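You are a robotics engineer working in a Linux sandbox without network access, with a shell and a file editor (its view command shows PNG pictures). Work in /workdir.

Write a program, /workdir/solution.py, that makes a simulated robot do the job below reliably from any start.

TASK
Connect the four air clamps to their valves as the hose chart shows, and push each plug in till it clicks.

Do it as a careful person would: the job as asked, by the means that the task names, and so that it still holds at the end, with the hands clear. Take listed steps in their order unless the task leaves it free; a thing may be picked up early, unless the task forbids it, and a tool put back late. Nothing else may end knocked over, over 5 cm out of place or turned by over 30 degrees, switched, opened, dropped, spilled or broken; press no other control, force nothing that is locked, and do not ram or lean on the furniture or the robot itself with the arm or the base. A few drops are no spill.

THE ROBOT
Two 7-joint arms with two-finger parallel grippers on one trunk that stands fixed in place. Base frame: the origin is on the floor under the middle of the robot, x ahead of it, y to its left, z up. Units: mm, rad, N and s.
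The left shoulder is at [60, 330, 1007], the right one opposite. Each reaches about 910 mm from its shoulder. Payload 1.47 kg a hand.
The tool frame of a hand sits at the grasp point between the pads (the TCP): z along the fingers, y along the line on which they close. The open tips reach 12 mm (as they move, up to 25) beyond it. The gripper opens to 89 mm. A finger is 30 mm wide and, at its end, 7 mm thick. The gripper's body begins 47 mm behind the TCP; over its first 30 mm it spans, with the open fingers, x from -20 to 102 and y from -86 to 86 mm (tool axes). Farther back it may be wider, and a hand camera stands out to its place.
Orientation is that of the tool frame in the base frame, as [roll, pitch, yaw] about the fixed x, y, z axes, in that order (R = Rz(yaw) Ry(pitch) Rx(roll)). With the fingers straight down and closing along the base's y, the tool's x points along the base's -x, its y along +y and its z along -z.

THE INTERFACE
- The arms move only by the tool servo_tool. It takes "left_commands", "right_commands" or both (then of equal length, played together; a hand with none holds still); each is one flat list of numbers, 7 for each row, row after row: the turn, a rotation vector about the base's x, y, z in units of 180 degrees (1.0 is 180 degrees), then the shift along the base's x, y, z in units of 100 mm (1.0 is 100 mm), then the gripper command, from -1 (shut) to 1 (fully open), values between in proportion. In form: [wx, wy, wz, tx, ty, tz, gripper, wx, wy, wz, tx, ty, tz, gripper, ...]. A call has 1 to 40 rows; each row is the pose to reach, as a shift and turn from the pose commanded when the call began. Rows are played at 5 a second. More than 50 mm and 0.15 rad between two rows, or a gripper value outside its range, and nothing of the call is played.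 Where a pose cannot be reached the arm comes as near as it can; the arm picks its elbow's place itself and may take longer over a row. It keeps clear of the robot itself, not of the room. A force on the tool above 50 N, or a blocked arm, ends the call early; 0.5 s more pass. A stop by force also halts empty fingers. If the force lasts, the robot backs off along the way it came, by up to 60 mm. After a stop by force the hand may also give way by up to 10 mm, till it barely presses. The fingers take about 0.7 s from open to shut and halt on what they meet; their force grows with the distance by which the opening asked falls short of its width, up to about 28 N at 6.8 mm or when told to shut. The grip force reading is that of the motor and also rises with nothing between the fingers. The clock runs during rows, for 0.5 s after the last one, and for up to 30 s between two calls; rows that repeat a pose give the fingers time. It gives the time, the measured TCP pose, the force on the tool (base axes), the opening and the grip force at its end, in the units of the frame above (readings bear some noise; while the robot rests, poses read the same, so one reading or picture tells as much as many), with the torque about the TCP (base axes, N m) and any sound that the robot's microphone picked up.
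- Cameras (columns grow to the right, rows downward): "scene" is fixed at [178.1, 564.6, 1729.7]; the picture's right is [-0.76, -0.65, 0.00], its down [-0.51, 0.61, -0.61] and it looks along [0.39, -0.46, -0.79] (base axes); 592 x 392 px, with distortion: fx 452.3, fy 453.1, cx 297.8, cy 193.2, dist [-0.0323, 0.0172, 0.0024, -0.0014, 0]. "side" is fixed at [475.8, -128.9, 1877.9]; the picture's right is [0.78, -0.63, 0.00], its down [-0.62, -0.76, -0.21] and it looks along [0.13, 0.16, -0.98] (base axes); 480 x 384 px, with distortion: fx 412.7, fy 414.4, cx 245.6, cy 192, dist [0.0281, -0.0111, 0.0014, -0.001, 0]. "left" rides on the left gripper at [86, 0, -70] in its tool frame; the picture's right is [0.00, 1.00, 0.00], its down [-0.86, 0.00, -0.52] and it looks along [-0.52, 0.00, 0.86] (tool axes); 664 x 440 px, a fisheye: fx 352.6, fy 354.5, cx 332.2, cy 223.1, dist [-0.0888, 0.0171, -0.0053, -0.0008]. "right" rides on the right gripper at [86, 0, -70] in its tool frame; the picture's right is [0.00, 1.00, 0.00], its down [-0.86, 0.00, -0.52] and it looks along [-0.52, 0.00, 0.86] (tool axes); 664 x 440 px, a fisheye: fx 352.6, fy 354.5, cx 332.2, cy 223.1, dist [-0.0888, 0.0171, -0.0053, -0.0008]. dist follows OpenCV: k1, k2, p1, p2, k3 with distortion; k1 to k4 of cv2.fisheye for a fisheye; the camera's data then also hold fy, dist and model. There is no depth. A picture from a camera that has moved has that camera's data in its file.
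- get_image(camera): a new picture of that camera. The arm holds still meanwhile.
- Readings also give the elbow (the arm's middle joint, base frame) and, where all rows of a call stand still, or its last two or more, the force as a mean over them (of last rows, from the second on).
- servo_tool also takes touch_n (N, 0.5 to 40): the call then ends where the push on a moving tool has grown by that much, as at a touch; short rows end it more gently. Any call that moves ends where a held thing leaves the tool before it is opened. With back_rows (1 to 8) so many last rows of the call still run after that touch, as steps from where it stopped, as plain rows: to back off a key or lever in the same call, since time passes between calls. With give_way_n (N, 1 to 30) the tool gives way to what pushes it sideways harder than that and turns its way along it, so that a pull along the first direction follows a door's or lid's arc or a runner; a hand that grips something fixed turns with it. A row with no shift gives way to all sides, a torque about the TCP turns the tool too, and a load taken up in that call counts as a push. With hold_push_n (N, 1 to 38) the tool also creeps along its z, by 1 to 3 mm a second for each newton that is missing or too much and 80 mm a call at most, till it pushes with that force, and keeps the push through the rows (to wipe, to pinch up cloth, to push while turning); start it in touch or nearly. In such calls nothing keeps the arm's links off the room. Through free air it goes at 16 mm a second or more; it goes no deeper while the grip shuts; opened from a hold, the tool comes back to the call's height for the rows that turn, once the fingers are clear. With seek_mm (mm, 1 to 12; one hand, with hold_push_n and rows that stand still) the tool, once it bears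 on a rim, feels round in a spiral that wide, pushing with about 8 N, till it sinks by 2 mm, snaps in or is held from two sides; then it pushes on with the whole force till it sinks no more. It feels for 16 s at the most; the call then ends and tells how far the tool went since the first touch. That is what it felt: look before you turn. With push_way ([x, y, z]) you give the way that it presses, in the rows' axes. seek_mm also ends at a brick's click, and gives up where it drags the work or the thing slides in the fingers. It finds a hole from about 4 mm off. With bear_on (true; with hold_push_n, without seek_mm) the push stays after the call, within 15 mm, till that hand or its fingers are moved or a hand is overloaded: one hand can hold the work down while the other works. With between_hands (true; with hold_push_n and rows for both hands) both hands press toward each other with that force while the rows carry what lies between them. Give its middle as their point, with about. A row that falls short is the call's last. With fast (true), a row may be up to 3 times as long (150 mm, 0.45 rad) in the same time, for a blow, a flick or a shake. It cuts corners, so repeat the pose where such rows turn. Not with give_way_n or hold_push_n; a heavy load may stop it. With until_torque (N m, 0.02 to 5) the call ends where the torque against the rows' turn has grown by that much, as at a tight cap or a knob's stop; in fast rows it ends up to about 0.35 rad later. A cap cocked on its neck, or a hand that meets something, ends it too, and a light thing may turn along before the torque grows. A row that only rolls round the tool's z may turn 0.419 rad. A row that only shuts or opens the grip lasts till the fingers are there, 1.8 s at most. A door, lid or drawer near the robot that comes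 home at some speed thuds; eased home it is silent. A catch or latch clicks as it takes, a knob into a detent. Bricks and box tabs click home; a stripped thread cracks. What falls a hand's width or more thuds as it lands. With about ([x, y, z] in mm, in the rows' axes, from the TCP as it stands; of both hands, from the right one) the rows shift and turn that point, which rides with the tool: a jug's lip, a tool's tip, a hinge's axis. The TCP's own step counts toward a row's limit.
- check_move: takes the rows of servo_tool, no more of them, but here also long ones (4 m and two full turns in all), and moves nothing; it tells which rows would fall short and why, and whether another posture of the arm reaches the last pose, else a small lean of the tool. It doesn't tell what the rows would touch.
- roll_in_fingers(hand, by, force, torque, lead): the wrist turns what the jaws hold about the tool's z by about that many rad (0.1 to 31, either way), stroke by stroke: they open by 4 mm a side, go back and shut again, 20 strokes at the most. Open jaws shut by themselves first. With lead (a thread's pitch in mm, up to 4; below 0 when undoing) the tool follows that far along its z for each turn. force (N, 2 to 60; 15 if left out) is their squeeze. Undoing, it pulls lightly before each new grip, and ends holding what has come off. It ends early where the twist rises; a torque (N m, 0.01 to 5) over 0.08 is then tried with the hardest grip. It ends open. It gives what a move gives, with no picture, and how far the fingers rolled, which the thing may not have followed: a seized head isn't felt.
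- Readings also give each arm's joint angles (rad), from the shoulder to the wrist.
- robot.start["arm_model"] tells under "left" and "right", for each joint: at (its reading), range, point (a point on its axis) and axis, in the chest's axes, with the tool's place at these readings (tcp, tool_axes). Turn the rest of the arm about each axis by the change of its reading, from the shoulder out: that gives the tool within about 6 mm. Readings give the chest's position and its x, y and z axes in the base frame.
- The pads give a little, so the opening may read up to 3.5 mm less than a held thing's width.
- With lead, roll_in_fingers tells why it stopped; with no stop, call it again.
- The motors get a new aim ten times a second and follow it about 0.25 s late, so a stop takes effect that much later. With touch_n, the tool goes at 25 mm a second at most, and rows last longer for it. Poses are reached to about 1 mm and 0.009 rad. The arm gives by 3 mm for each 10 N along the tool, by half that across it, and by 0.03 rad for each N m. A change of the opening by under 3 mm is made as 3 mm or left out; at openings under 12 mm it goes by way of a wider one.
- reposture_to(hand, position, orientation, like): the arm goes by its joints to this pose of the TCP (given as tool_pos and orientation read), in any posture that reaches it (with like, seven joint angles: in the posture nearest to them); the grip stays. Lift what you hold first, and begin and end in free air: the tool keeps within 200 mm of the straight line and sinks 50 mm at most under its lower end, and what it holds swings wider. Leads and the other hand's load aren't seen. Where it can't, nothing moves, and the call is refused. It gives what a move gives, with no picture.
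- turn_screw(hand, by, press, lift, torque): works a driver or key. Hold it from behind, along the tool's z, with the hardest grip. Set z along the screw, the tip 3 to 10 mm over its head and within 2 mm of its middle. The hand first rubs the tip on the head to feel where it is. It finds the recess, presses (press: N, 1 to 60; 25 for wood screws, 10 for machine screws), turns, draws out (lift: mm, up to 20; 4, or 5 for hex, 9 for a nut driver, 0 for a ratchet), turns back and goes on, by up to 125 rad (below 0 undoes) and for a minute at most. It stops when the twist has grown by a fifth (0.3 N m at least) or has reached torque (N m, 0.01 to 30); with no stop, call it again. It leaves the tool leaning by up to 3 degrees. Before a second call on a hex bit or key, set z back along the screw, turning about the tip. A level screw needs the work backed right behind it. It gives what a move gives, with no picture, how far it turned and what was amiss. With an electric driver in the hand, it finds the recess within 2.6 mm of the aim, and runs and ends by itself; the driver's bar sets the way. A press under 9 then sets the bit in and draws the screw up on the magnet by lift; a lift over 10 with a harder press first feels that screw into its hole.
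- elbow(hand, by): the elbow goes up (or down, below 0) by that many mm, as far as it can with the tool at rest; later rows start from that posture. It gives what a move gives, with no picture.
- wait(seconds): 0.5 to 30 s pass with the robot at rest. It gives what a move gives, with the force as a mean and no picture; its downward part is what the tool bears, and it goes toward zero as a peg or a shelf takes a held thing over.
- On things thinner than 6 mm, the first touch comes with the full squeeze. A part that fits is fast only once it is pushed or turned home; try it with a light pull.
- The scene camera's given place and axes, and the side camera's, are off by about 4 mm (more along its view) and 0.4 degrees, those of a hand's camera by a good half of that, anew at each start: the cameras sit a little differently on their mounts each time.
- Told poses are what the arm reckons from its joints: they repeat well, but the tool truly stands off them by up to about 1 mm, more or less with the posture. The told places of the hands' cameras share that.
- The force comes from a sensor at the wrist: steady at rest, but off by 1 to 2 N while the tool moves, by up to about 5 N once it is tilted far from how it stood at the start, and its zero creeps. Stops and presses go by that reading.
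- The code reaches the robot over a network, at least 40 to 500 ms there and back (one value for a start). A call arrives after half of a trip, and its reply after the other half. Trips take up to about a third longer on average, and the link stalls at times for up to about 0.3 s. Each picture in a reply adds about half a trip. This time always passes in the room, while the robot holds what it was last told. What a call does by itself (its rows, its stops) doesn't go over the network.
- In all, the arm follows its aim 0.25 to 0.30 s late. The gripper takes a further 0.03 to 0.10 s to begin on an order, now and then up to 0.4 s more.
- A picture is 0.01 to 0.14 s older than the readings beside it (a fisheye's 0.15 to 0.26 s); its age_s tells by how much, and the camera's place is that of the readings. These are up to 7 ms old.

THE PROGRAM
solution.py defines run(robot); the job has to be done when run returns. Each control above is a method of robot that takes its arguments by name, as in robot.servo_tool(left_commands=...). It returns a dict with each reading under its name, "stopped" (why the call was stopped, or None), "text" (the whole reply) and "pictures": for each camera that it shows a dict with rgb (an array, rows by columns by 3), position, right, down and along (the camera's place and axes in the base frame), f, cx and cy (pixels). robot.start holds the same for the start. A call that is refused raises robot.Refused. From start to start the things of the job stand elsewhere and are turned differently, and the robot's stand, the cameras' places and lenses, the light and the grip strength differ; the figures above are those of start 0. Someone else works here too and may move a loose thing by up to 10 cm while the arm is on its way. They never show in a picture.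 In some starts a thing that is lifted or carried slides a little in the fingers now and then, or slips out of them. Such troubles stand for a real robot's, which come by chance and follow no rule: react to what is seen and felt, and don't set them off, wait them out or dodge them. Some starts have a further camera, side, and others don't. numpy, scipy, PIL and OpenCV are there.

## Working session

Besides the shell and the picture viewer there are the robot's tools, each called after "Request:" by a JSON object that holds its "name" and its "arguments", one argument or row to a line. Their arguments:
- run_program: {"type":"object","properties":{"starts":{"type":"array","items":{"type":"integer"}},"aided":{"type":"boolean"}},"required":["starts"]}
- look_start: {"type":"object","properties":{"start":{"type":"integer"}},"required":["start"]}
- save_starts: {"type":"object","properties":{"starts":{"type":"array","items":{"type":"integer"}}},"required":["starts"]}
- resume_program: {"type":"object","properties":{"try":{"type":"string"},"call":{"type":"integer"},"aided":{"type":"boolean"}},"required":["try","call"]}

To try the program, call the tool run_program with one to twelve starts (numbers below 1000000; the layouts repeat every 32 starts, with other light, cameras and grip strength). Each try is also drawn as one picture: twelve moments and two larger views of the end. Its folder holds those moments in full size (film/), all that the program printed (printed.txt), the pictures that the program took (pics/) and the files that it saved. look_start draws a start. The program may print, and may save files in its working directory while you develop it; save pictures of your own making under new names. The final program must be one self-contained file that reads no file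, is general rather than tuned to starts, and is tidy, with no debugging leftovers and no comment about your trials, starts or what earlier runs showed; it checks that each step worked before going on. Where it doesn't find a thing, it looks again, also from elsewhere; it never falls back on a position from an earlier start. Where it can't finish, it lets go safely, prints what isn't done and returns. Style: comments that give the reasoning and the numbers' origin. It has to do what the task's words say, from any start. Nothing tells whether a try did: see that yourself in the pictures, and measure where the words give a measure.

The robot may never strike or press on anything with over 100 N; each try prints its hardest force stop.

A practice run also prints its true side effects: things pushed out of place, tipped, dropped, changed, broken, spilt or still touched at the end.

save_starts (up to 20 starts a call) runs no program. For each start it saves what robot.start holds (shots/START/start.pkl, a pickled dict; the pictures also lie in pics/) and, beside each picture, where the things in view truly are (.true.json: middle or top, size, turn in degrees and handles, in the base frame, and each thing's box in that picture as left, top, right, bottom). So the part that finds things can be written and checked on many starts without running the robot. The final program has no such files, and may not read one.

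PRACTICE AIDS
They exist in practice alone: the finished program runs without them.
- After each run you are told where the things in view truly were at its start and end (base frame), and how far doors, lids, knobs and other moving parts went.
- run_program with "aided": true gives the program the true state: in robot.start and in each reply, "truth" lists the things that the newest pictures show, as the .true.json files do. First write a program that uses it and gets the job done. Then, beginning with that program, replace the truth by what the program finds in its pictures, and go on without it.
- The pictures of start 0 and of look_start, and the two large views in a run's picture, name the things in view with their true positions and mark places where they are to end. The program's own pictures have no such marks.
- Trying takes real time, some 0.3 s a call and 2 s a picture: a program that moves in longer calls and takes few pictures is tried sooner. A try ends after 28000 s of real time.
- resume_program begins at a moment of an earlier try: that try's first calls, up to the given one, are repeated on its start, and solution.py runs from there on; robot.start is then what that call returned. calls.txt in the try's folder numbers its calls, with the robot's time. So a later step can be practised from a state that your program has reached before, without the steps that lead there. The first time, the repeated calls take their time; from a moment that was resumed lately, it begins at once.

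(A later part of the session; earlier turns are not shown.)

```bash
cd /workdir && cat src/a_geo.py src/b_plate.py src/c_bench.py
```

```text
import itertools

import cv2
import numpy as np
from scipy.optimize import least_squares
from scipy.spatial.transform import Rotation

UP = np.array([0.0, 0.0, 1.0])
COLOURS = ("blue", "yellow")


def unit(v):
    v = np.asarray(v, float)
    return v / np.linalg.norm(v)


def heading(angle):
    return np.array([np.cos(angle), np.sin(angle), 0.0])


def azimuth(v):
    return np.arctan2(v[1], v[0])


def wrap(angle):
    return (angle + np.pi) % (2 * np.pi) - np.pi


def turn(rotvec):
    return Rotation.from_rotvec(rotvec).as_matrix()


def turn_between(a, b):
    """The rotation vector that takes orientation a to orientation b."""
    return Rotation.from_matrix(b @ a.T).as_rotvec()


def frame(z, x):
    """Tool axes with the given z and with x as near to the given one as can be."""
    z = unit(z)
    x = unit(x - z * np.dot(x, z))
    return np.stack([x, np.cross(z, x), z], 1)


def ramp(value, low, high):
    return np.clip((value - low) / (high - low), 0, 1)


def box_distance(points, low, high):
    return np.linalg.norm(np.maximum(np.maximum(low - points, points - high), 0), axis=1)


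def lookup(image, uv):
    """Bilinear samples of an image at columns and rows uv, zero outside it."""
    flat = uv.reshape(-1, 2).astype(np.float32)
    count = len(flat)
    # cv2.remap takes no side over 32767, so the list is folded into rows.
    flat = np.pad(flat, ((0, -count % 256), (0, 0))).reshape(-1, 256, 2)
    values = cv2.remap(image, flat, None, cv2.INTER_LINEAR)
    return values.reshape((-1,) + image.shape[2:])[:count].reshape(uv.shape[:-1] + image.shape[2:])


class View:
    """A picture of a hand's fisheye camera, with the camera's pose."""

    def __init__(self, picture, mount=np.zeros(6)):
        self.picture = picture
        self.rgb = np.asarray(picture["rgb"], np.float32)
        self.grey = self.rgb.mean(2)
        self.remount(mount)

    def remount(self, mount):
        """Corrects the told pose by a turn and a shift in the camera's own axes."""
        axes = np.array([self.picture[k] for k in ("right", "down", "along")], float).T
        self.pos = np.array(self.picture["position"], float) + axes @ mount[3:]
        self.axes = axes @ turn(mount[:3])

    def project(self, points):
        d = (points - self.pos) @ self.axes
        r = np.hypot(d[..., 0], d[..., 1]) + 1e-9
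        t = np.minimum(np.arctan2(r, d[..., 2]), 1.5)
        k, t2 = self.picture["dist"], t * t
        scale = t * (1 + t2 * (k[0] + t2 * (k[1] + t2 * (k[2] + t2 * k[3])))) / r
        return np.stack([self.picture["f"] * d[..., 0] * scale + self.picture["cx"],
                         self.picture["fy"] * d[..., 1] * scale + self.picture["cy"]], -1)

    def sample(self, image, points):
        return lookup(image, self.project(points))


class Grid:
    """A level raster in the base frame; rows run along x and columns along y."""

    def __init__(self, x, y, z, step=1.0):
        self.origin, self.step = np.array([x[0], y[0]], float), step
        xs, ys = np.meshgrid(np.arange(*x, step), np.arange(*y, step), indexing="ij")
        self.points = np.stack([xs, ys, np.full_like(xs, z)], -1)

    def sample(self, image, points):
        return lookup(image, ((points[..., :2] - self.origin) / self.step)[..., ::-1])


# ---------------------------------------------------------------- the plate

# The fixture, measured from pictures (mm): two rows of four blocks, each block
# with a blue port on the left and a yellow one on the right.
ROW_X = {"clamp": -43.5, "valve": 43.5}
BLOCK_PITCH, PORT_PITCH = 80.0, 36.0
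PORTS = [(row, block, colour) for row in ROW_X for block in range(4) for colour in COLOURS]
PORT_LAYOUT = np.array([[ROW_X[row], (1.5 - block) * BLOCK_PITCH + (0.5 - COLOURS.index(colour)) * PORT_PITCH, 0]
                        for row, block, colour in PORTS])
PORT_HEIGHT = 53.0          # a collar's top over the bench
BENCH_GUESS = 740.0         # a usual bench height; only the first search uses it
SPOKES = np.array([heading(a) for a in np.arange(12) * np.pi / 6])


class Plate:
    """The fixture's pose: x, y, z of the middle between the ports' mouths, and yaw."""

    def __init__(self, pose):
        self.centre, self.axes = np.array(pose[:3]), turn(UP * pose[3])
        self.bench = pose[2] - PORT_HEIGHT
        self.mouths = self.centre + PORT_LAYOUT @ self.axes.T

    def mouth(self, port):
        return self.mouths[PORTS.index(port)]

    def local(self, points):
        return (points - self.centre) @ self.axes


def hole_scores(view, points):
    """How much each point looks like an open port's middle, 0 to 1.

    The hole is a dark disc of 2.8 mm radius in a brass ring, and has to be
    darker than that ring nearly all round, which print and shadows are not.
    """
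    middle = view.sample(view.grey, points[..., None, :] + 1.2 * SPOKES[::3]).mean(-1)
    ring = view.sample(view.grey, points[..., None, :] + 4.3 * SPOKES)
    ring = np.sort(ring, -1)[..., 1]
    return np.clip((ring - middle) / (ring + 15), 0, 1)


def warmth(rgb):
    """Red against blue, -1 (blue) to 1 (yellow); shadow and light hardly change it."""
    return (rgb[..., 0] - rgb[..., 2]) / (rgb[..., 0] + rgb[..., 2] + 10)


def plugged(views, plate):
    """For each port, how much more it looks plugged than open in these views, -1 to 1."""
    patch = Grid((-1.5, 1.6), (-1.5, 1.6), 0, 0.5).points.reshape(-1, 3)
    signs = np.array([[-1 if port[2] == "blue" else 1] for port in PORTS])
    votes = []
    for view in views:
        # A standing plug's boot is 22 to 33 mm over the mouth.
        boots = view.sample(warmth(view.rgb), plate.mouths[:, None] + 26 * UP + 2.5 * SPOKES)
        holes = hole_scores(view, plate.mouths[:, None] + patch).max(1)
        votes.append(ramp(signs * boots, 0.2, 0.45).mean(1) - ramp(holes, 0.15, 0.4))
    return np.mean(votes, 0)


def search_plate(view):
    """A rough pose of the plate from one picture, or None."""
    grid = Grid((400, 1000), (-450, 450), BENCH_GUESS + PORT_HEIGHT, 1.5)
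    holes = hole_scores(view, grid.points)
    collars = view.sample(warmth(view.rgb), grid.points[..., None, :] + 6.3 * SPOKES[::2]).mean(-1)
    # Spreading the peaks by 6 mm allows for the camera's error and the guessed height.
    maps = {colour: cv2.dilate((holes * ramp(sign * collars, 0.05, 0.25)).astype(np.float32), np.ones((9, 9)))
            for colour, sign in zip(COLOURS, (-1, 1))}
    best = (0, None)
    for yaw in np.radians(np.arange(-30, 31, 1.5)):
        votes = sum(np.roll(maps[port[2]], -np.rint(offset[:2] / grid.step).astype(int), (0, 1))
                    for port, offset in zip(PORTS, PORT_LAYOUT @ turn(UP * yaw).T))
        votes = cv2.blur(votes, (5, 5))
        peak = np.unravel_index(votes.argmax(), votes.shape)
        best = max(best, (votes[peak], (*grid.points[peak], yaw)), key=lambda b: b[0])
    # An open port scores about 0.5, so this asks for half of the sixteen.
    return np.array(best[1]) if best[0] > 4 else None


def spot_holes(view, plate, reach):
    """Indices and pixels of the open ports that show within reach (mm) of their place."""
    patch = Grid((-reach, reach + 0.1), (-reach, reach + 0.1), 0, 0.5).points.reshape(-1, 3)
    disc = Grid((-4, 4.1), (-4, 4.1), 0, 0.25).points.reshape(-1, 3)
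    disc = disc[np.linalg.norm(disc, axis=1) <= 4]
    indices, pixels = [], []
    for index, mouth in enumerate(plate.mouths):
        scores = hole_scores(view, mouth + patch)
        if scores.max() < 0.25:
            continue
        middle = mouth + patch[scores.argmax()]
        for _ in range(3):
            grey = view.sample(view.grey, middle + disc)
            dark = np.maximum((grey.min() + np.percentile(grey, 75)) / 2 - grey, 0) + 1e-6
            middle = middle + dark @ disc / dark.sum()
        indices.append(index)
        pixels.append(view.project(middle))
    return indices, np.reshape(pixels, (-1, 2))


def fit_plate(views, pose):
    """Fits the plate's pose and the camera's mounting error to the ports in several views.

    Returns the plate, the mount and how many holes agree with them.
    """
    # The mount's spread is the robot's stated one: 0.25 degrees and 2 mm, more along the view.
    spread = np.array([0.004, 0.004, 0.004, 2.0, 2.0, 4.0])
    x = np.r_[pose, np.zeros(6)]
    for reach in (9, 3):
        seen = [spot_holes(view, Plate(x), reach) for view in views]

        def errors(x):
            mouths, parts = Plate(x).mouths, []
            for view, (indices, pixels) in zip(views, seen):
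                view.remount(x[4:])
                parts.append((view.project(mouths[indices]) - pixels).ravel())
            return np.r_[np.concatenate(parts), x[4:] / spread]

        x = least_squares(errors, x, loss="soft_l1", x_scale=np.r_[1, 1, 1, 0.004, spread]).x
        misses = np.linalg.norm(errors(x)[:-6].reshape(-1, 2), axis=1)
    return Plate(x), x[4:], int((misses < 2).sum())


# ------------------------------------------------- plugs and hoses on the bench

# A plug, measured from pictures (mm). Lengths count from its neck, where the
# coloured boot meets the steel hexagon; the nipple is the last 9 mm.
PLUG_TIP, PLUG_HEX, PLUG_BOOT = 32.0, 23.0, 12.0
PLUG_AXIS = 5.5             # a lying plug's axis over the bench
HOSE_LENGTH = 345.0         # from boot to boot
HOSE_STEP = 5.0             # hoses are traced in steps of this length


class Plug:
    """A plug that lies on the bench; its hose may lift its boot, which tilts it nose down."""

    def __init__(self, colour, neck, angle, score, tilt=0.0):
        self.colour, self.neck, self.angle, self.score, self.tilt = colour, neck, angle, score, tilt
        self.way, self.side = np.cos(tilt) * heading(angle) - np.sin(tilt) * UP, heading(angle + np.pi / 2)
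        self.top = np.cross(self.way, self.side)

    def at(self, along, across=0.0):
        return self.neck + np.multiply.outer(along, self.way) + np.multiply.outer(across, self.side)

    def turned(self, angle, about):
        """The same plug, turned on the bench about a place along it."""
        neck = self.at(about) - turn(UP * angle) @ self.way * about
        return Plug(self.colour, neck, self.angle + angle, self.score, self.tilt)

    def distance(self, other):
        """How far the two ends lie from those of another plug, on average."""
        ends = np.array([-PLUG_BOOT, PLUG_TIP])
        return np.linalg.norm(self.at(ends) - other.at(ends), axis=1).mean()


def lattice(along, across):
    return np.array(list(itertools.product(along, across)), float)


BOOT_SPOTS = np.r_[lattice((-2.5, -4.5, -6.5), (-3, 0, 3)), lattice((-9,), (-2, 2))]
HEX_SPOTS = lattice(np.arange(3, 22, 3), (-3.5, 0, 3.5))
FLANK_SPOTS = lattice(np.arange(3, 22, 3), (-10, 10))
TAIL_SPOTS = lattice((-12, -15, -18), (0,))


class Map:
    """The bench from above, from pictures that were all taken from one point."""

    def __init__(self, views, plate, x, y, step=1.0):
        self.plate, self.eye, self.traces = plate, views[0].pos, {}
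        self.grid = Grid(x, y, plate.bench + PLUG_AXIS, step)
        # The plate hides the bench under its base and, seen aslant, behind its blocks.
        self.on_plate = False
        for height, margin in ((0, 0), (PORT_HEIGHT, 12)):
            share = height / (self.eye[2] - plate.bench)
            local = plate.local(self.grid.points + share * (self.eye - self.grid.points))
            self.on_plate |= (np.abs(local[..., 0] + 33) < 108 - margin) & (np.abs(local[..., 1]) < 170 - margin)
        rgb = np.zeros(local.shape, np.float32)
        quality = np.zeros(local.shape[:2])
        for view in views:
            uv = view.project(self.grid.points)
            colours, margin = lookup(view.rgb, uv), self.margin(uv, len(views) > 1)
            # Most of what is in view is bench; dividing by it takes out the colour cast.
            lit = (margin > 0) & ~self.on_plate & (colours.sum(-1) > 150)
            if lit.any():
                better = margin > quality
                rgb[better] = (150 * colours / np.median(colours[lit], 0))[better]
                quality = np.maximum(quality, margin)
        # Against the bench, steel reads -0.12, a blue boot -0.55 and a yellow one 0.6.
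        self.rgb, self.tint = rgb, warmth(rgb)
        self.colour = {"blue": ramp(-self.tint, 0.16, 0.45), "yellow": ramp(self.tint, 0.05, 0.45)}
        soft, grey = (cv2.GaussianBlur(image, (0, 0), 0.7 / step) for image in (self.tint, rgb.mean(-1)))
        # A hexagon that mirrors the lamp has no tint left, but is brighter than the bench round it.
        around = cv2.medianBlur(np.uint8(np.clip(grey, 40, 255)), int(30 / step) + 1)
        self.glint = ramp(grey / around, 1.08, 1.2) * (np.abs(soft) < 0.1)
        self.steel = np.maximum(ramp(-soft, 0.03, 0.08) * (1 - ramp(-soft, 0.18, 0.26)), self.glint)
        self.bare = (np.abs(soft) < 0.08) & (grey > 70) & (self.glint < 0.5)
        self.room = self.room_without([])

    def room_without(self, plugs):
        """Each place's distance to the nearest thing other than these plugs and their hoses."""
        bare = self.bare.astype(np.uint8)
        for plug in plugs:
            for point in (*self.course(plug), *plug.at(np.arange(-PLUG_BOOT, PLUG_TIP + 1, 4))[:, :2]):
                row, column = np.rint((point - self.grid.origin) / self.grid.step).astype(int).tolist()
                cv2.circle(bare, (column, row), int(10 / self.grid.step), 1, -1)
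        return self.grid.step * cv2.distanceTransform(bare * ~self.on_plate, cv2.DIST_L2, 5)

    @staticmethod
    def margin(uv, fingers_open):
        """Pixels to the picture's rim, its dark corners or the open fingers."""
        u, v = np.abs(uv[..., 0] - 332), uv[..., 1]
        margin = np.minimum(np.minimum(v, 420 - v), 325 - np.hypot(u, v - 223))
        return np.minimum(margin, np.maximum(265 - v, 105 - u)) if fingers_open else margin

    def spots(self, image, poses, spots):
        """The image's mean over spots in a plug's own axes, for poses (x, y, angle)."""
        cos, sin = np.cos(poses[..., 2:]), np.sin(poses[..., 2:])
        points = np.stack([poses[..., :1] + cos * spots[:, 0] - sin * spots[:, 1],
                           poses[..., 1:2] + sin * spots[:, 0] + cos * spots[:, 1]], -1)
        return self.grid.sample(image, points).mean(-1)

    def plug_scores(self, colour, poses):
        paint = self.colour[colour]
        # The blurred edge of a blue hose has steel's tint, and so has the plate: neither counts.
        steel = self.spots(self.steel * ~self.on_plate - paint, poses, HEX_SPOTS)
        return (self.spots(paint, poses, BOOT_SPOTS) * steel
                * (1 - 0.8 * self.spots(self.steel, poses, FLANK_SPOTS))
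                * (0.7 + 0.3 * self.spots(paint, poses, TAIL_SPOTS)))

    def settle(self, colour, pose):
        """Refines a plug's pose: centred across it, and along it on the boot's face."""
        paint = self.colour[colour]
        # Other hoses are left out, so that one beside the plug doesn't draw the fit.
        steel = np.maximum(ramp(-self.tint, 0.02, 0.09), self.glint) * (1 - np.maximum(*self.colour.values()))
        hexagon, boot = np.arange(4, 23, 2), np.arange(-10, -1, 2)
        for size in (1.0, 0.5, 0.25, 0.12):
            poses = pose + np.array(list(itertools.product(range(-2, 3), repeat=3))) * size * [0.8, 0.8, 0.05]
            fit = (self.spots(paint, poses, lattice(np.arange(-2.5, 0, 0.5), range(-3, 4)))
                   - self.spots(paint, poses, lattice(np.arange(0.5, 3, 0.5), range(-3, 4))))
            for across in range(9):
                weight = 0.5 * np.cos(across * np.pi / 11)
                fit += weight * (1.5 * self.spots(steel, poses, lattice(hexagon, (-across, across)))
                                 + 0.7 * self.spots(paint, poses, lattice(boot, (-0.8 * across, 0.8 * across)))
                                 + 0.3 * self.spots(steel, poses, lattice((26, 28), (-0.5 * across, 0.5 * across))))
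            pose = poses[fit.argmax()]
        neck = np.array([pose[0], pose[1], self.plate.bench + PLUG_AXIS])
        # The boot's face is seen at its top, 4.5 mm over the axis: take out that parallax.
        sight, way = self.eye - neck, heading(pose[2])
        return neck + way * 4.5 * (sight @ way) / sight[2], wrap(pose[2])

    def plugs(self, least=0.25):
        """The plugs on the bench, the clearest first."""
        offsets = np.array(list(itertools.product((-2, 0, 2), (-2, 0, 2), np.arange(0, 2 * np.pi, 0.1))))
        offsets[:, :2] += 4.5 * np.stack([np.cos(offsets[:, 2]), np.sin(offsets[:, 2])], 1)
        found = []
        for colour in COLOURS:
            # Boots are the places where the colour is wider than a hose.
            wide = cv2.GaussianBlur(self.colour[colour], (0, 0), 3 / self.grid.step)
            window = np.ones((int(5 / self.grid.step),) * 2)
            peaks = (wide > 0.4) & (wide == cv2.dilate(wide, window)) & ~self.on_plate
            for x, y, _ in self.grid.points[peaks]:
                poses = offsets + [x, y, 0]
                scores = self.plug_scores(colour, poses)
                if scores.max() > least:
                    found.append((scores.max(), colour, poses[scores.argmax()]))
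        plugs = []
        for score, colour, pose in sorted(found, key=lambda f: -f[0]):
            middle = pose[:2] + 10 * heading(pose[2])[:2]
            if all(np.linalg.norm(plug.at(10)[:2] - middle) > 10 for plug in plugs):
                plugs.append(Plug(colour, *self.settle(colour, pose), score))
        return plugs

    def trace(self, plug):
        """Follows the hose from a plug's boot, by a beam search that favours gentle bends.

        For each step, gives the paths that were kept (cheapest first), their headings and their costs.
        A step over bare bench costs 1.
        """
        if plug in self.traces:
            return self.traces[plug]
        own = cv2.GaussianBlur(self.colour[plug.colour], (0, 0), 1.0)
        # Where the other colour crosses, the hose may well run underneath.
        cover = self.colour[COLOURS[1 - COLOURS.index(plug.colour)]]
        cover = ramp(cv2.dilate(cover, np.ones((3, 3))), 0, 0.5)
        hose = np.maximum(0.85 * ramp(own, 0.02, 0.35) + 0.15 * own, 0.6 * cover)
        bends = np.radians([0, -4, 4, -9, 9, -15, 15, -22, 22, -31, 31])
        paths = plug.at(-PLUG_BOOT)[None, None, :2]
        angles, costs, last_bends = np.array([plug.angle + np.pi]), np.zeros(1), np.zeros(1)
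        steps = self.traces[plug] = [(paths, angles, costs)]
        for _ in range(int(1.2 * HOSE_LENGTH / HOSE_STEP)):
            new_angles = angles[:, None] + bends
            strides = HOSE_STEP * np.stack([np.cos(new_angles), np.sin(new_angles)], -1)
            points = paths[:, -1:] + strides
            new_costs = (costs[:, None] + 1 - self.grid.sample(hose, points) + 1.5 * bends ** 2
                         + 1.5 * (bends - last_bends[:, None]) ** 2).ravel()
            order = np.argsort(new_costs)
            cells = np.rint(np.c_[points.reshape(-1, 2) / 2, new_angles.ravel() / 0.15]) @ [1, 2048, 2048 ** 2]
            keep = order[np.sort(np.unique(cells[order], return_index=True)[1])[:250]]
            paths = np.concatenate([paths[keep // len(bends)], points.reshape(-1, 1, 2)[keep]], 1)
            angles, costs, last_bends = new_angles.ravel()[keep], new_costs[keep], bends[keep % len(bends)]
            steps.append((paths, angles, costs))
        return steps

    def course(self, plug):
        """The likeliest course of a plug's hose, to a little past its middle."""
        return self.trace(plug)[int(0.6 * HOSE_LENGTH / HOSE_STEP)][0][0]

    def fold(self, plug):
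        """To which side of a plug its hose is folded: 1 for its left, -1 for its right."""
        strides = np.diff(self.course(plug), axis=0)
        return -np.sign(wrap(np.diff(np.arctan2(strides[:, 1], strides[:, 0]))).sum())

    def uncovered(self, plug):
        """For how many mm behind a plug no hose of the other colour lies over its own."""
        course = np.r_[plug.at(np.array([0, -HOSE_STEP]))[:, :2], self.course(plug)]
        points = np.linspace(course[:-1], course[1:], 5, endpoint=False, axis=1)
        across = np.diff(course, axis=0)[:, None, ::-1] * [1, -1] / HOSE_STEP
        own = np.max([self.grid.sample(self.colour[plug.colour], points + k * across) for k in range(-2, 3)], 0)
        other = self.grid.sample(self.colour[COLOURS[1 - COLOURS.index(plug.colour)]], points)
        return np.flatnonzero(((other > 0.4) & (own < 0.25)).ravel()).min(initial=HOSE_LENGTH)

    def pair_cost(self, a, b):
        """How badly two plugs do as the two ends of one hose: about 5 if they are, 25 or more if not."""
        cost = 25
        for one, other in ((a, b), (b, a)):
            for count, (paths, angles, costs) in enumerate(self.trace(one)):
                near = ((np.linalg.norm(paths[:, -1] - other.at(-PLUG_BOOT)[:2], axis=1) < HOSE_STEP)
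                        & (np.cos(angles - other.angle) > 0.6))
                cost = min(cost, costs.min(initial=25, where=near) + abs(count * HOSE_STEP - HOSE_LENGTH) / 12)
        # A hose that nobody has touched lies folded, its plugs side by side.
        offset = b.neck - a.neck
        folded = abs(offset @ a.way) < 14 and 28 < abs(offset @ a.side) < 48 and a.way @ b.way > 0.9
        return cost + (0 if folded else 6)

    def anchor_cost(self, plug, mouth):
        """Likewise for a plug's hose leading to the plug that stands in a port."""
        sight = mouth + 50 * UP - self.eye
        seen = (self.eye + sight * (self.plate.bench - self.eye[2]) / sight[2])[:2]
        # The hose arches toward the camera there, so it only has to come near.
        return min(costs.min(initial=25, where=np.linalg.norm(paths[:, -1] - seen, axis=1) < 70)
                   for paths, _, costs in self.trace(plug)[25:])
```

```bash
cd /workdir && cat src/d_chart.py src/e_arm.py src/f_room.py debug_tail.py; cat t18.py
```

```text
# ------------------------------------------------------------ the hose chart

# The chart, measured from pictures (mm, to the right and down from its lines' middle).
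# In each row a blue and a yellow line join a valve's name to a clamp's.
LINE_HALF, ROW_PITCH, LINE_GAP = 75.5, 54.0, 18.0
VALVE_DIGIT, CLAMP_DIGIT = -92.0, 177.0
CLAMP_PRINT = 0.94          # the clamps' names are printed smaller by this much
ROW_DOWN = (np.arange(4) - 1.5) * ROW_PITCH
LINE_ENDS = np.array([(side * LINE_HALF, row + shift * LINE_GAP)
                      for shift in (-0.5, 0.5) for row in ROW_DOWN for side in (-1, 1)])


class Chart:
    """The chart's pose: x, y, z of its lines' middle, yaw, and how far it leans back."""

    def __init__(self, pose):
        self.centre = np.array(pose[:3])
        # Its own axes point to the right, down and into the board.
        self.axes = turn(UP * pose[3]) @ turn([0, pose[4], 0]) @ np.array([[0, 0, 1], [-1, 0, 0], [0, -1, 0]])

    def points(self, places):
        return self.centre + places @ self.axes[:, :2].T

    def distance(self, points):
        """How far points are from the board (420 by 300 mm) and the stand behind it."""
        return box_distance((points - self.centre) @ self.axes, [-215, -155, -3], [215, 155, 100])

    def patch(self, view, middle, half, scale=1.0):
        places = scale * Grid((-half[0], half[0]), (-half[1], half[1]), 0, 0.5).points[..., :2]
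        return view.sample(view.grey, self.points(places + middle))

    def read(self, view):
        """For each valve, the index of its clamp; None if the digits are not clear.

        The valves are listed as 1 to 4, so their digits serve as the patterns for the clamps'.
        """
        patterns = [self.patch(view, (VALVE_DIGIT, row), (9, 12), 1 / CLAMP_PRINT) for row in ROW_DOWN]
        digits = [self.patch(view, (CLAMP_DIGIT, row), (14, 17)) for row in ROW_DOWN]
        fits = np.array([[cv2.matchTemplate(digit, pattern, cv2.TM_CCOEFF_NORMED).max() for pattern in patterns]
                         for digit in digits])
        clamps = fits.argmax(1).tolist()
        return clamps if len(set(clamps)) == 4 and fits.max(1).min() > 0.8 else None


def line_ends(view, guess):
    """Pixels of the ends of the chart's eight lines, in the order of LINE_ENDS, or None."""
    places = Grid((-480, 480), (-220, 220), 0, 1.5).points[..., :2]
    tint = warmth(view.sample(view.rgb, guess.points(places)))
    # Taking off the surroundings' tint leaves what is narrow and coloured, in any light.
    tint -= cv2.medianBlur(np.uint8(127 * tint + 128), 31) / 127 - 128 / 127
    strokes = []
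    for sign in (-1, 1):
        _, labels, stats, _ = cv2.connectedComponentsWithStats(np.uint8(sign * tint > 0.15))
        strokes.append([])
        for label in np.flatnonzero(stats[1:, cv2.CC_STAT_AREA] > 80) + 1:
            spots = places[labels == label]
            sizes, ways = np.linalg.eigh(np.cov(spots.T))
            if sizes[1] > 100 * sizes[0] and abs(ways[0, 1]) > 0.9:
                half = np.sqrt(3 * sizes[1]) * ways[:, 1] * np.sign(ways[0, 1])
                strokes[-1].append(spots.mean(0) + [-half, half])
    for blue in strokes[0]:
        length = np.linalg.norm(blue[1] - blue[0])
        stacks = [sorted((s for s in kind if np.abs(s - blue)[:, 0].max() < 0.3 * length), key=lambda s: s[0, 1])
                  for kind in strokes]
        if [len(stack) for stack in stacks] == [4, 4]:
            return view.project(guess.points(np.reshape(stacks, (-1, 2))))
    return None


def find_chart(view, plate):
    """The chart as one picture shows it, or None."""
    # Any plane behind the plate keeps straight lines straight, so a rough guess will do.
    guess = np.r_[plate.centre + [300, 0, 60], 0, 0.5]
    ends = line_ends(view, Chart(guess))
    if ends is None:
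        return None
    fit = least_squares(lambda pose: (view.project(Chart(pose).points(LINE_ENDS)) - ends).ravel(), guess,
                        loss="soft_l1", x_scale=[1, 1, 1, 0.01, 0.01])
    return Chart(fit.x) if np.median(np.abs(fit.fun)) < 1.5 else None


# ------------------------------------------------------------------ the arms

FULL_OPENING = 89.0
FINGER_TIP = 24.7           # the nearly shut fingers' ends lie this far beyond the TCP
FINGER_HALF = 15.0          # half a finger's width
WRIST = 247.0               # the wrist lies this far behind the TCP
WRIST_REACH = 685.0         # and works well up to this far from the shoulder
CAMERA_AT = np.array([86.0, 0.0, -70.0])
CAMERA_TILT = 0.543         # the camera looks this far (rad) from the tool's z toward its -x
ELBOW_UP = np.array([0.6, 0.6, -0.3, 1.6, 0.0, 1.0, 0.0])   # the posture that all others are sought near
# Balls (x, y, z, radius in tool axes) that cover the hand behind its fingers, and the camera.
HAND_BALLS = np.array([(0, -28, -30, 18), (0, 28, -30, 18), (0, -50, -60, 20), (0, 50, -60, 20), (0, 0, -60, 20),
                       (8, 0, -85, 30), (0, -28, -105, 35), (0, 28, -105, 35), (0, 0, -150, 42),
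                       (-38, 0, -92, 22), (-38, 0, -104, 20),
                       (0, 0, -200, 44), (0, 0, -250, 50), (94, 0, -83, 22), (62, 0, -115, 14)], float)


class Setback(Exception):
    """A step did not work out; the job goes on from a fresh look."""


def aimed(eye, target, top):
    """The tool pose that puts the camera at eye, with the picture's top toward top."""
    axes = frame(target - eye, top) @ turn([0, CAMERA_TILT, 0])
    return eye - axes @ CAMERA_AT, axes


class Arm:
    """One arm: its kinematics, its last readings and its moves."""

    def __init__(self, robot, name):
        self.robot, self.name, self.side = robot, name, 1 if name == "left" else -1
        start = robot.start
        model, chest = start["arm_model"][name], np.array(start["chest axes"], float).T
        self.rest, self.limits = np.array(model["at"]), np.array(model["range"])
        self.pivots = np.array(model["point"]) @ chest.T + start["chest position"]
        self.spindles = np.array([unit(chest @ a) for a in model["axis"]])
        self.crosses = np.array([np.cross(np.eye(3), a) for a in self.spindles])
        self.rest_pos = chest @ model["tcp"] + start["chest position"]
        self.rest_axes = Rotation.from_matrix(chest @ np.array(model["tool_axes"]).T).as_matrix()
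        self.opening = FULL_OPENING
        self.mount = np.zeros(6)
        self.plate = None
        self.sounds = ""
        self.note(start)

    def note(self, reply):
        self.pos = np.array(reply[self.name + "_tool_pos"], float)
        self.axes = Rotation.from_euler("xyz", reply[self.name + "_orientation"]).as_matrix()
        self.force = np.array(reply[self.name + "_force"], float)
        self.joints = np.array(reply[self.name + "_joint angles"], float)
        self.width, self.stopped = reply[self.name + "_width"], reply["stopped"]
        self.sounds += str(reply.get("heard") or "")

    def heard(self, sound):
        """Whether a sound was heard since it was last forgotten."""
        return sound in self.sounds

    def forget(self, sound):
        self.sounds = self.sounds.replace(sound, "")

    def forward(self, joints):
        """The tool's position and axes, and each joint's point and axis."""
        change = (joints - self.rest)[:, None, None]
        turns = np.eye(3) + np.sin(change) * self.crosses + (1 - np.cos(change)) * self.crosses @ self.crosses
        axes, shift, pivots, spindles = np.eye(3), np.zeros(3), np.zeros((7, 3)), np.zeros((7, 3))
        for i in range(7):
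            pivots[i], spindles[i] = axes @ self.pivots[i] + shift, axes @ self.spindles[i]
            axes = axes @ turns[i]
            shift = pivots[i] - axes @ self.pivots[i]
        return axes @ self.rest_pos + shift, axes @ self.rest_axes, pivots, spindles

    def span(self, pos, axes):
        return np.linalg.norm(pos - WRIST * axes[:, 2] - self.pivots[0])

    def solve(self, pos, axes, near=None):
        """Joint angles for a pose, or None: the elbow-up ones, or those next to near."""
        if self.span(pos, axes) > WRIST_REACH + 35:
            return None
        low, high = self.limits[:, 0] + 0.08, self.limits[:, 1] - 0.08
        low[3] = 0.55       # the elbow stays bent: stretched out, the arm cannot steer its tool
        joints = (ELBOW_UP if near is None else near).copy()
        for count in range(50):
            here, here_axes, pivots, spindles = self.forward(joints)
            error = np.r_[(pos - here) / 300, turn_between(here_axes, axes)]
            if np.abs(error).max() < 2e-3 and (near is not None or count > 10):
                joints[6] = wrap(joints[6]) if near is None else joints[6]
                return joints if low[6] < joints[6] < high[6] else None
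            jacobian = np.vstack([np.cross(spindles, here - pivots).T / 300, spindles.T])
            for _ in range(2):
                inverse = jacobian.T @ np.linalg.inv(jacobian @ jacobian.T + 1e-3 * np.eye(6))
                step = inverse @ error
                if near is None and count < 30:
                    step += 0.3 * (np.eye(7) - inverse @ jacobian)[:, :6] @ (ELBOW_UP - joints)[:6]
                stuck = np.r_[(((joints <= low) & (step < 0)) | ((joints >= high) & (step > 0)))[:6], False]
                if not stuck.any():
                    break
                jacobian[:, stuck] = 0
            joints += step / max(1, np.abs(step).max() / 0.4)
            joints[:6] = np.clip(joints, low, high)[:6]
        return None

    def drawn_in(self, pose):
        """A pose, moved level toward the shoulder as far as the arm's reach needs."""
        pos, axes = pose
        arm = pos - WRIST * axes[:, 2] - self.pivots[0]
        excess = np.hypot(*arm[:2]) - np.sqrt(WRIST_REACH ** 2 - arm[2] ** 2)
        return pos - max(excess, 0) * heading(azimuth(arm)), axes

    def balls(self, joints):
        """Centres and radii of balls that cover the hand, the wrist and the forearm."""
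        pos, axes, pivots, _ = self.forward(joints)
        forearm = np.linspace(pivots[3], pivots[5], 5)
        return np.r_[pos + HAND_BALLS[:, :3] @ axes.T, forearm], np.r_[HAND_BALLS[:, 3], [60] * 5]

    def send(self, rows, **options):
        """Plays rows of (turn, shift) from the pose last commanded."""
        grip = float(np.clip(2 * self.opening / FULL_OPENING - 1, -1, 1))
        numbers = [float(v) for spin, shift in rows for v in (*spin / np.pi, *shift / 100, grip)]
        try:
            self.note(self.robot.servo_tool(**{self.name + "_commands": numbers}, **options))
        except self.robot.Refused as refusal:
            raise Setback(f"the {self.name} arm was refused a move ({refusal})")

    def follow(self, poses, step=40.0, rest=0, **options):
        """Goes through poses in straight lines, in rows of at most step mm and 0.13 rad.

        The last row is repeated rest times, for the arm to settle.
        """
        waypoints, (pos, axes) = [], (self.pos, self.axes)
        for next_pos, next_axes in poses:
            spin = turn_between(axes, next_axes)
            count = int(max(np.linalg.norm(next_pos - pos) / step, np.linalg.norm(spin) / 0.13)) + 1
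            waypoints += [(pos + (next_pos - pos) * k / count, turn(spin * k / count) @ axes)
                          for k in range(1, count + 1)]
            pos, axes = next_pos, next_axes
        waypoints += waypoints[-1:] * rest
        for first in range(0, len(waypoints), 40):
            self.send([(turn_between(self.axes, a), p - self.pos) for p, a in waypoints[first:first + 40]], **options)
            if self.stopped:
                break

    def travel(self, *poses, step=40.0, rest=0):
        """Follows poses through free air and makes sure of having arrived."""
        self.follow(poses, step, rest)
        pos, axes = poses[-1]
        # Rows count from the pose commanded, which lay off the true one if the hand began under load.
        if not self.stopped and 4 < np.linalg.norm(pos - self.pos) < 25 and np.linalg.norm(self.force) < 5:
            self.follow(poses[-1:], step, rest)
        if self.stopped or np.linalg.norm(pos - self.pos) > 8 or np.linalg.norm(turn_between(self.axes, axes)) > 0.1:
            raise Setback(f"the {self.name} arm fell short of a pose ({self.stopped})")

    def swing(self, joints):
        """Goes to a posture by the joints."""
        pos, axes, _, _ = self.forward(joints)
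        try:
            self.note(self.robot.reposture_to(
                hand=self.name, position=pos.tolist(), like=joints.tolist(),
                orientation=Rotation.from_matrix(axes).as_euler("xyz").tolist()))
        except self.robot.Refused:
            # Rows through the same postures do as well, only more slowly.
            self.travel(*[self.forward(step)[:2] for step in np.linspace(self.joints, joints, 13)[1:]])
        if self.stopped:
            raise Setback(f"the {self.name} arm was stopped ({self.stopped})")

    def set_opening(self, opening):
        self.opening = opening
        if abs(self.width - opening) > 1:
            self.send([(np.zeros(3), np.zeros(3))] * 2)

    def look(self):
        # A picture is up to 0.26 s old, so the hand has to stand still before it.
        self.note(self.robot.wait(seconds=0.5))
        return View(self.robot.get_image(camera=self.name)["pictures"][self.name], self.mount)


# ------------------------------------------------------------ keeping clear

class Room:
    """What the arms have to keep clear of: bench, plate, standing plugs and chart."""

    def __init__(self):
        self.plate = None
        self.chart = None
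        self.bench = BENCH_GUESS
        self.filled = set()

    def clearance(self, arm, joints):
        """The gap (mm) between an arm and the nearest of these things."""
        centres, radii = arm.balls(joints)
        if self.plate is None:
            # Before anything is known, allow for things 120 mm tall on the bench.
            return (centres[:, 2] - BENCH_GUESS - 120 - radii).min()
        local = self.plate.local(centres)
        gaps = [centres[:, 2] - self.plate.bench,
                box_distance(local, [-140, -170, -60], [75, 170, 15 - PORT_HEIGHT]),
                box_distance(local, [-125, -156, -60], [72, 156, -12]),
                box_distance(np.c_[np.abs(local[:, 0]), local[:, 1:]], [35, -146, -60], [52, 146, 0])]
        for port in self.filled:
            mouth = self.plate.mouth(port)
            gaps.append(box_distance(centres, mouth - [7, 7, 0], mouth + [7, 7, 40]))
        if self.chart is not None:
            gaps.append(self.chart.distance(centres))
        return (np.min(gaps, 0) - radii).min()

    def posture(self, arm, pose, gap=8, near=None):
        """Joint angles for a pose at which the arm is clear by gap, or None."""
        joints = arm.solve(*pose, near)
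        return joints if joints is not None and self.clearance(arm, joints) >= gap else None

    def track(self, arm, joints, poses, gap=8):
        """The posture after going through poses without a change of branch, or None."""
        for pose in poses:
            joints = None if joints is None else self.posture(arm, pose, gap, joints)
        return joints

    def swing_is_clear(self, arm, start, end):
        """Whether a move by the joints keeps well over the bench and the hoses' arches."""
        floor = self.bench + 130
        for joints in np.linspace(start, end, 14)[1:-1]:
            pos, axes, _, _ = arm.forward(joints)
            tip = pos + FINGER_TIP * axes[:, 2]
            if tip[2] < floor or self.clearance(arm, joints) < 35:
                return False
            if self.chart is not None and self.chart.distance(tip[None])[0] < 50:
                return False
        return True


# ======== DEBUG TAIL ========
import time as _t, pickle as _pk, traceback as _tb
np.set_printoptions(precision=1, suppress=True, linewidth=200)
_log = open('log.txt', 'w', buffering=1); _S = {'t': 0, 'n': 0, 'call': 0}
def _L(*a): print('%6.1f #%d' % (_S['t'], _S['call']), *a, file=_log)
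def _f(v):
    if isinstance(v, Plug): return '%s(%.0f,%.0f,%.0f|%.2f)' % ((v.colour or 's')[0], v.neck[0], v.neck[1], np.degrees(v.angle), v.score) + ('t%.0f' % np.degrees(v.tilt) if v.tilt else '')
    if isinstance(v, Grasp): return 'G[%s %.0f]' % (_f(v.plug), np.degrees(v.slant))
    if isinstance(v, Errand): return 'E' + _f(v.port) + ('' if v.outward is None else '@%.0f' % np.degrees(v.outward))
    if isinstance(v, Arm): return v.name[0]
    if isinstance(v, (Map, View)): return '.'
    if isinstance(v, tuple) and len(v) == 3 and v[0] in ('clamp', 'valve') if isinstance(v, tuple) and v and isinstance(v[0], str) else False: return '%s%d%s' % (v[0][0].upper(), v[1] + 1, v[2][0])
    if isinstance(v, np.ndarray): return 'R' if v.shape == (3, 3) else str(v) if v.size < 17 else 'arr'
    if isinstance(v, (list, tuple)): return '(' + ' '.join(_f(x) for x in v[:9]) + ')'
    if isinstance(v, (float, np.floating)): return '%.2f' % v
    return str(v)[:150]
def _wrap(cls, name, quiet=False):
    raw = cls.__dict__.get(name)
    if raw is None: return
    static = isinstance(raw, staticmethod); f = getattr(cls, name)
    def g(*a, **k):
        t = _t.process_time(); args = ' '.join(_f(x) for x in a[0 if static else 1:])
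        if not quiet: _L('>', name, args[:60] if name not in ('regrip', 'pick') else '')
        try: r = f(*a, **k)
        except Setback as e: _L('!', name, e); raise
        if quiet or r is not None: _L('<', name, args if name == 'bring' else '', '=', _f(r))
        return r
    setattr(cls, name, staticmethod(g) if static else g)
for _n in 'find_plate read_chart tow pick regrip unplug park'.split(): _wrap(Hand, _n)
_sg = Hand.slide
def _slide(h, g, c):
    r = _sg(h, g, c); _L('< sight = %s/%.1f' % ('?' if r is None else '%.1f' % r, h.plate.centre[2] - (h.pos + h.axes @ (g.tip + (r or 0) * g.way))[2])); return r
Hand.slide = _slide
_dw = Hand.insert
def _ins(h, g, route, front, port):
    _L('errand', _f(port), 'front %.0f slant %.0f skew %.0f' % (np.degrees(front) % 360, np.degrees(g.slant), np.degrees(g.skew))); _dw(h, g, route, front, port)
    if 'truth' in h.robot.start:
        h.look(); m = h.plate.mouth(port); T = _S['truth']; T = T['things'] if isinstance(T, dict) else T
        _L('truez', [t['centre'][2] for t in T if 'plug' in t['name'] and np.hypot(*(t['centre'] - m)[:2]) < 6])
Hand.insert = _ins
_ac = Map.anchor_cost
def _acost(m, p, a):
    r = _ac(m, p, a); _L('anchor_cost', _f(p), '%.1f' % r); return r
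Map.anchor_cost = _acost
for _n in 'inspect seat press_home'.split(): _wrap(Hand, _n, True)
for _n in 'begin finish verify read_chart'.split(): _wrap(Job, _n)
for _n in 'bring'.split(): _wrap(Job, _n, True)
for _n in 'staging_spots'.split(): _wrap(Planner, _n, True)
def _wrapf(name):
    f = globals()[name]
    def g(*a):
        r = f(*a); _L('<', name, '=', _f(r)); return r
    globals()[name] = g
_br = Job.bring
def _bring(j, h, b, p, e):
    _L('clutter %.2f' % clutter(b, p), 'u', b.uncovered(p)); return _br(j, h, b, p, e)
Job.bring = _bring
for _n in 'hoses free_end plugged'.split(): _wrapf(_n)
def _draw(m, plugs, k=1.3):
    im = np.uint8(np.clip(m.rgb * 1.2, 0, 255))[..., ::-1].copy(); k = k * (1 if m.grid.step < 1 else m.grid.step); im = cv2.resize(im, None, fx=k, fy=k)[::-1, ::-1].copy(); H, W = im.shape[:2]
    def px(p): g = ((np.asarray(p)[:2] - m.grid.origin) / m.grid.step + .5) * k; return (int(round(W - g[1] - .5)), int(round(H - g[0] - .5)))
    for p in plugs:
        cv2.polylines(im, [np.array([px(p.at(a, l)) for a, l in ((0, -6.3), (23, -6.3), (32, 0), (23, 6.3), (0, 6.3))])], True, (0, 0, 255), 1)
        cv2.putText(im, '%.2f' % p.score, px(p.at(36)), 0, .4, (0, 90, 0), 1)
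    cv2.putText(im, '#%d %.0fs' % (_S['call'], _S['t']), (5, 18), 0, .6, (0, 0, 255), 2)
    return im
_plugs = Map.plugs
def _pl(m, *a, **k):
    r = _plugs(m, *a, **k); _L('plugs', _f(r))
    cv2.imwrite('%s_%04d.jpg' % ('m' if m.grid.step >= 1 else 'c', _S['call']), _draw(m, r)); return r
Map.plugs = _pl
class _Spy:
    def __init__(s, r): s.r = r; s.start = r.start; s.Refused = r.Refused
    def __getattr__(s, n):
        def g(**k):
            _S['call'] += 1; r = getattr(s.r, n)(**k); _S['t'] = r.get('time', _S['t']); _S['truth'] = r.get('truth')
            h = k.get('hand') or ('left' if 'left_commands' in k else 'right' if 'right_commands' in k else None)
            if h: _L('   ', n[:5], len(k.get(h + '_commands', [])) // 7, np.array(r[h + '_tool_pos']), 'F', np.array(r[h + '_force']), 'w', r[h + '_width'], 'q', np.array(r[h + '_joint angles']), r['stopped'] or '', r.get('heard') or '', 'SHORT' if 'short' in r['text'] or 'reach' in r['text'] else '')
            elif r.get('heard'): _L('   ', n, r['heard'])
            return r
        return g
_run = run
def run(robot):
    t = _t.time(); import builtins
    globals()['print'] = lambda *a, **k: builtins.print(*a, **k) if k else (builtins.print(*a), _L('PRINT', *a))
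    try: _run(_Spy(robot))
    except Exception: _tb.print_exc(file=_log); print(_tb.format_exc()[-400:])
    print('end t=%.0f real=%.0f calls=%d' % (_S['t'], _t.time() - t, _S['call']))
import re,glob,sys,numpy as np
from lib import *
import json
P={'%s%d%s'%(p[0][0].upper(),p[1]+1,p[2][0]):p for p in PORTS}
from rr import calib
pl=r'([by])\((-?\d+),(-?\d+),(-?\d+)\|'
rows=[]
for run in sorted(sum([glob.glob('runs/%s_*'%a) for a in sys.argv[1:]],[])):
    name=run[5:]
    try: plate=calib(name,'left')[0]
    except Exception as e: print(name,e); continue
    groups=[];pend=None;front=None
    for l in open(run+'/log.txt'):
        r=l.split(None,2)[2] if len(l.split(None,2))>2 else ''
        if r.startswith('> begin'): groups=[];pend=None
        if r.startswith('< hoses'):
            for g in re.findall(r'\(((?:[by]\([^)]*\) ?)+)\)',r): groups.append([tuple(map(float,m[1:])) for m in re.findall(pl,g)])
        if r.startswith('errand'): port=r.split()[1]; front=float(r.split()[3])
        if r.startswith('< bring') and r.strip().endswith('True') and '@' in r:
            p=tuple(map(float,re.search(pl,r).groups()[1:])); out=float(re.search(r'@(-?\d+)',r)[1])
            g=[g for g in groups if p in g and len(g)==2]
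            side=None
            if g:
                o=[q for q in g[0] if q!=p][0]; side=np.sign((np.array(o[:2])-p[:2])@heading(np.radians(p[2]+90))[:2])
            pend=(re.search(r"E([CV].[by])",r)[1],out,side,front or 180,p[2])
        if r.startswith('< free_end') and pend:
            m=re.search(pl,r)
            if m:
                q=np.array(list(map(float,m.groups()[1:]))); port,out,side,front,h0=pend; s=np.sign(out); d=q[:2]-plate.mouth(P[port])[:2]
                rows.append((0 if side is None else side*s,port,name[2:3]+name[9:],s*out,s*(front-180),np.hypot(*d),s*np.degrees(azimuth(d))-s*out,s*np.degrees(wrap(np.radians(q[2]-out))),h0*s))
            pend=None
for r in sorted(rows,key=lambda r:(r[0],r[1][0],r[3])): print('%2d %s %s out%3.0f f%3.0f r%3.0f da%3.0f curl%3.0f h%.0f'%r)
```

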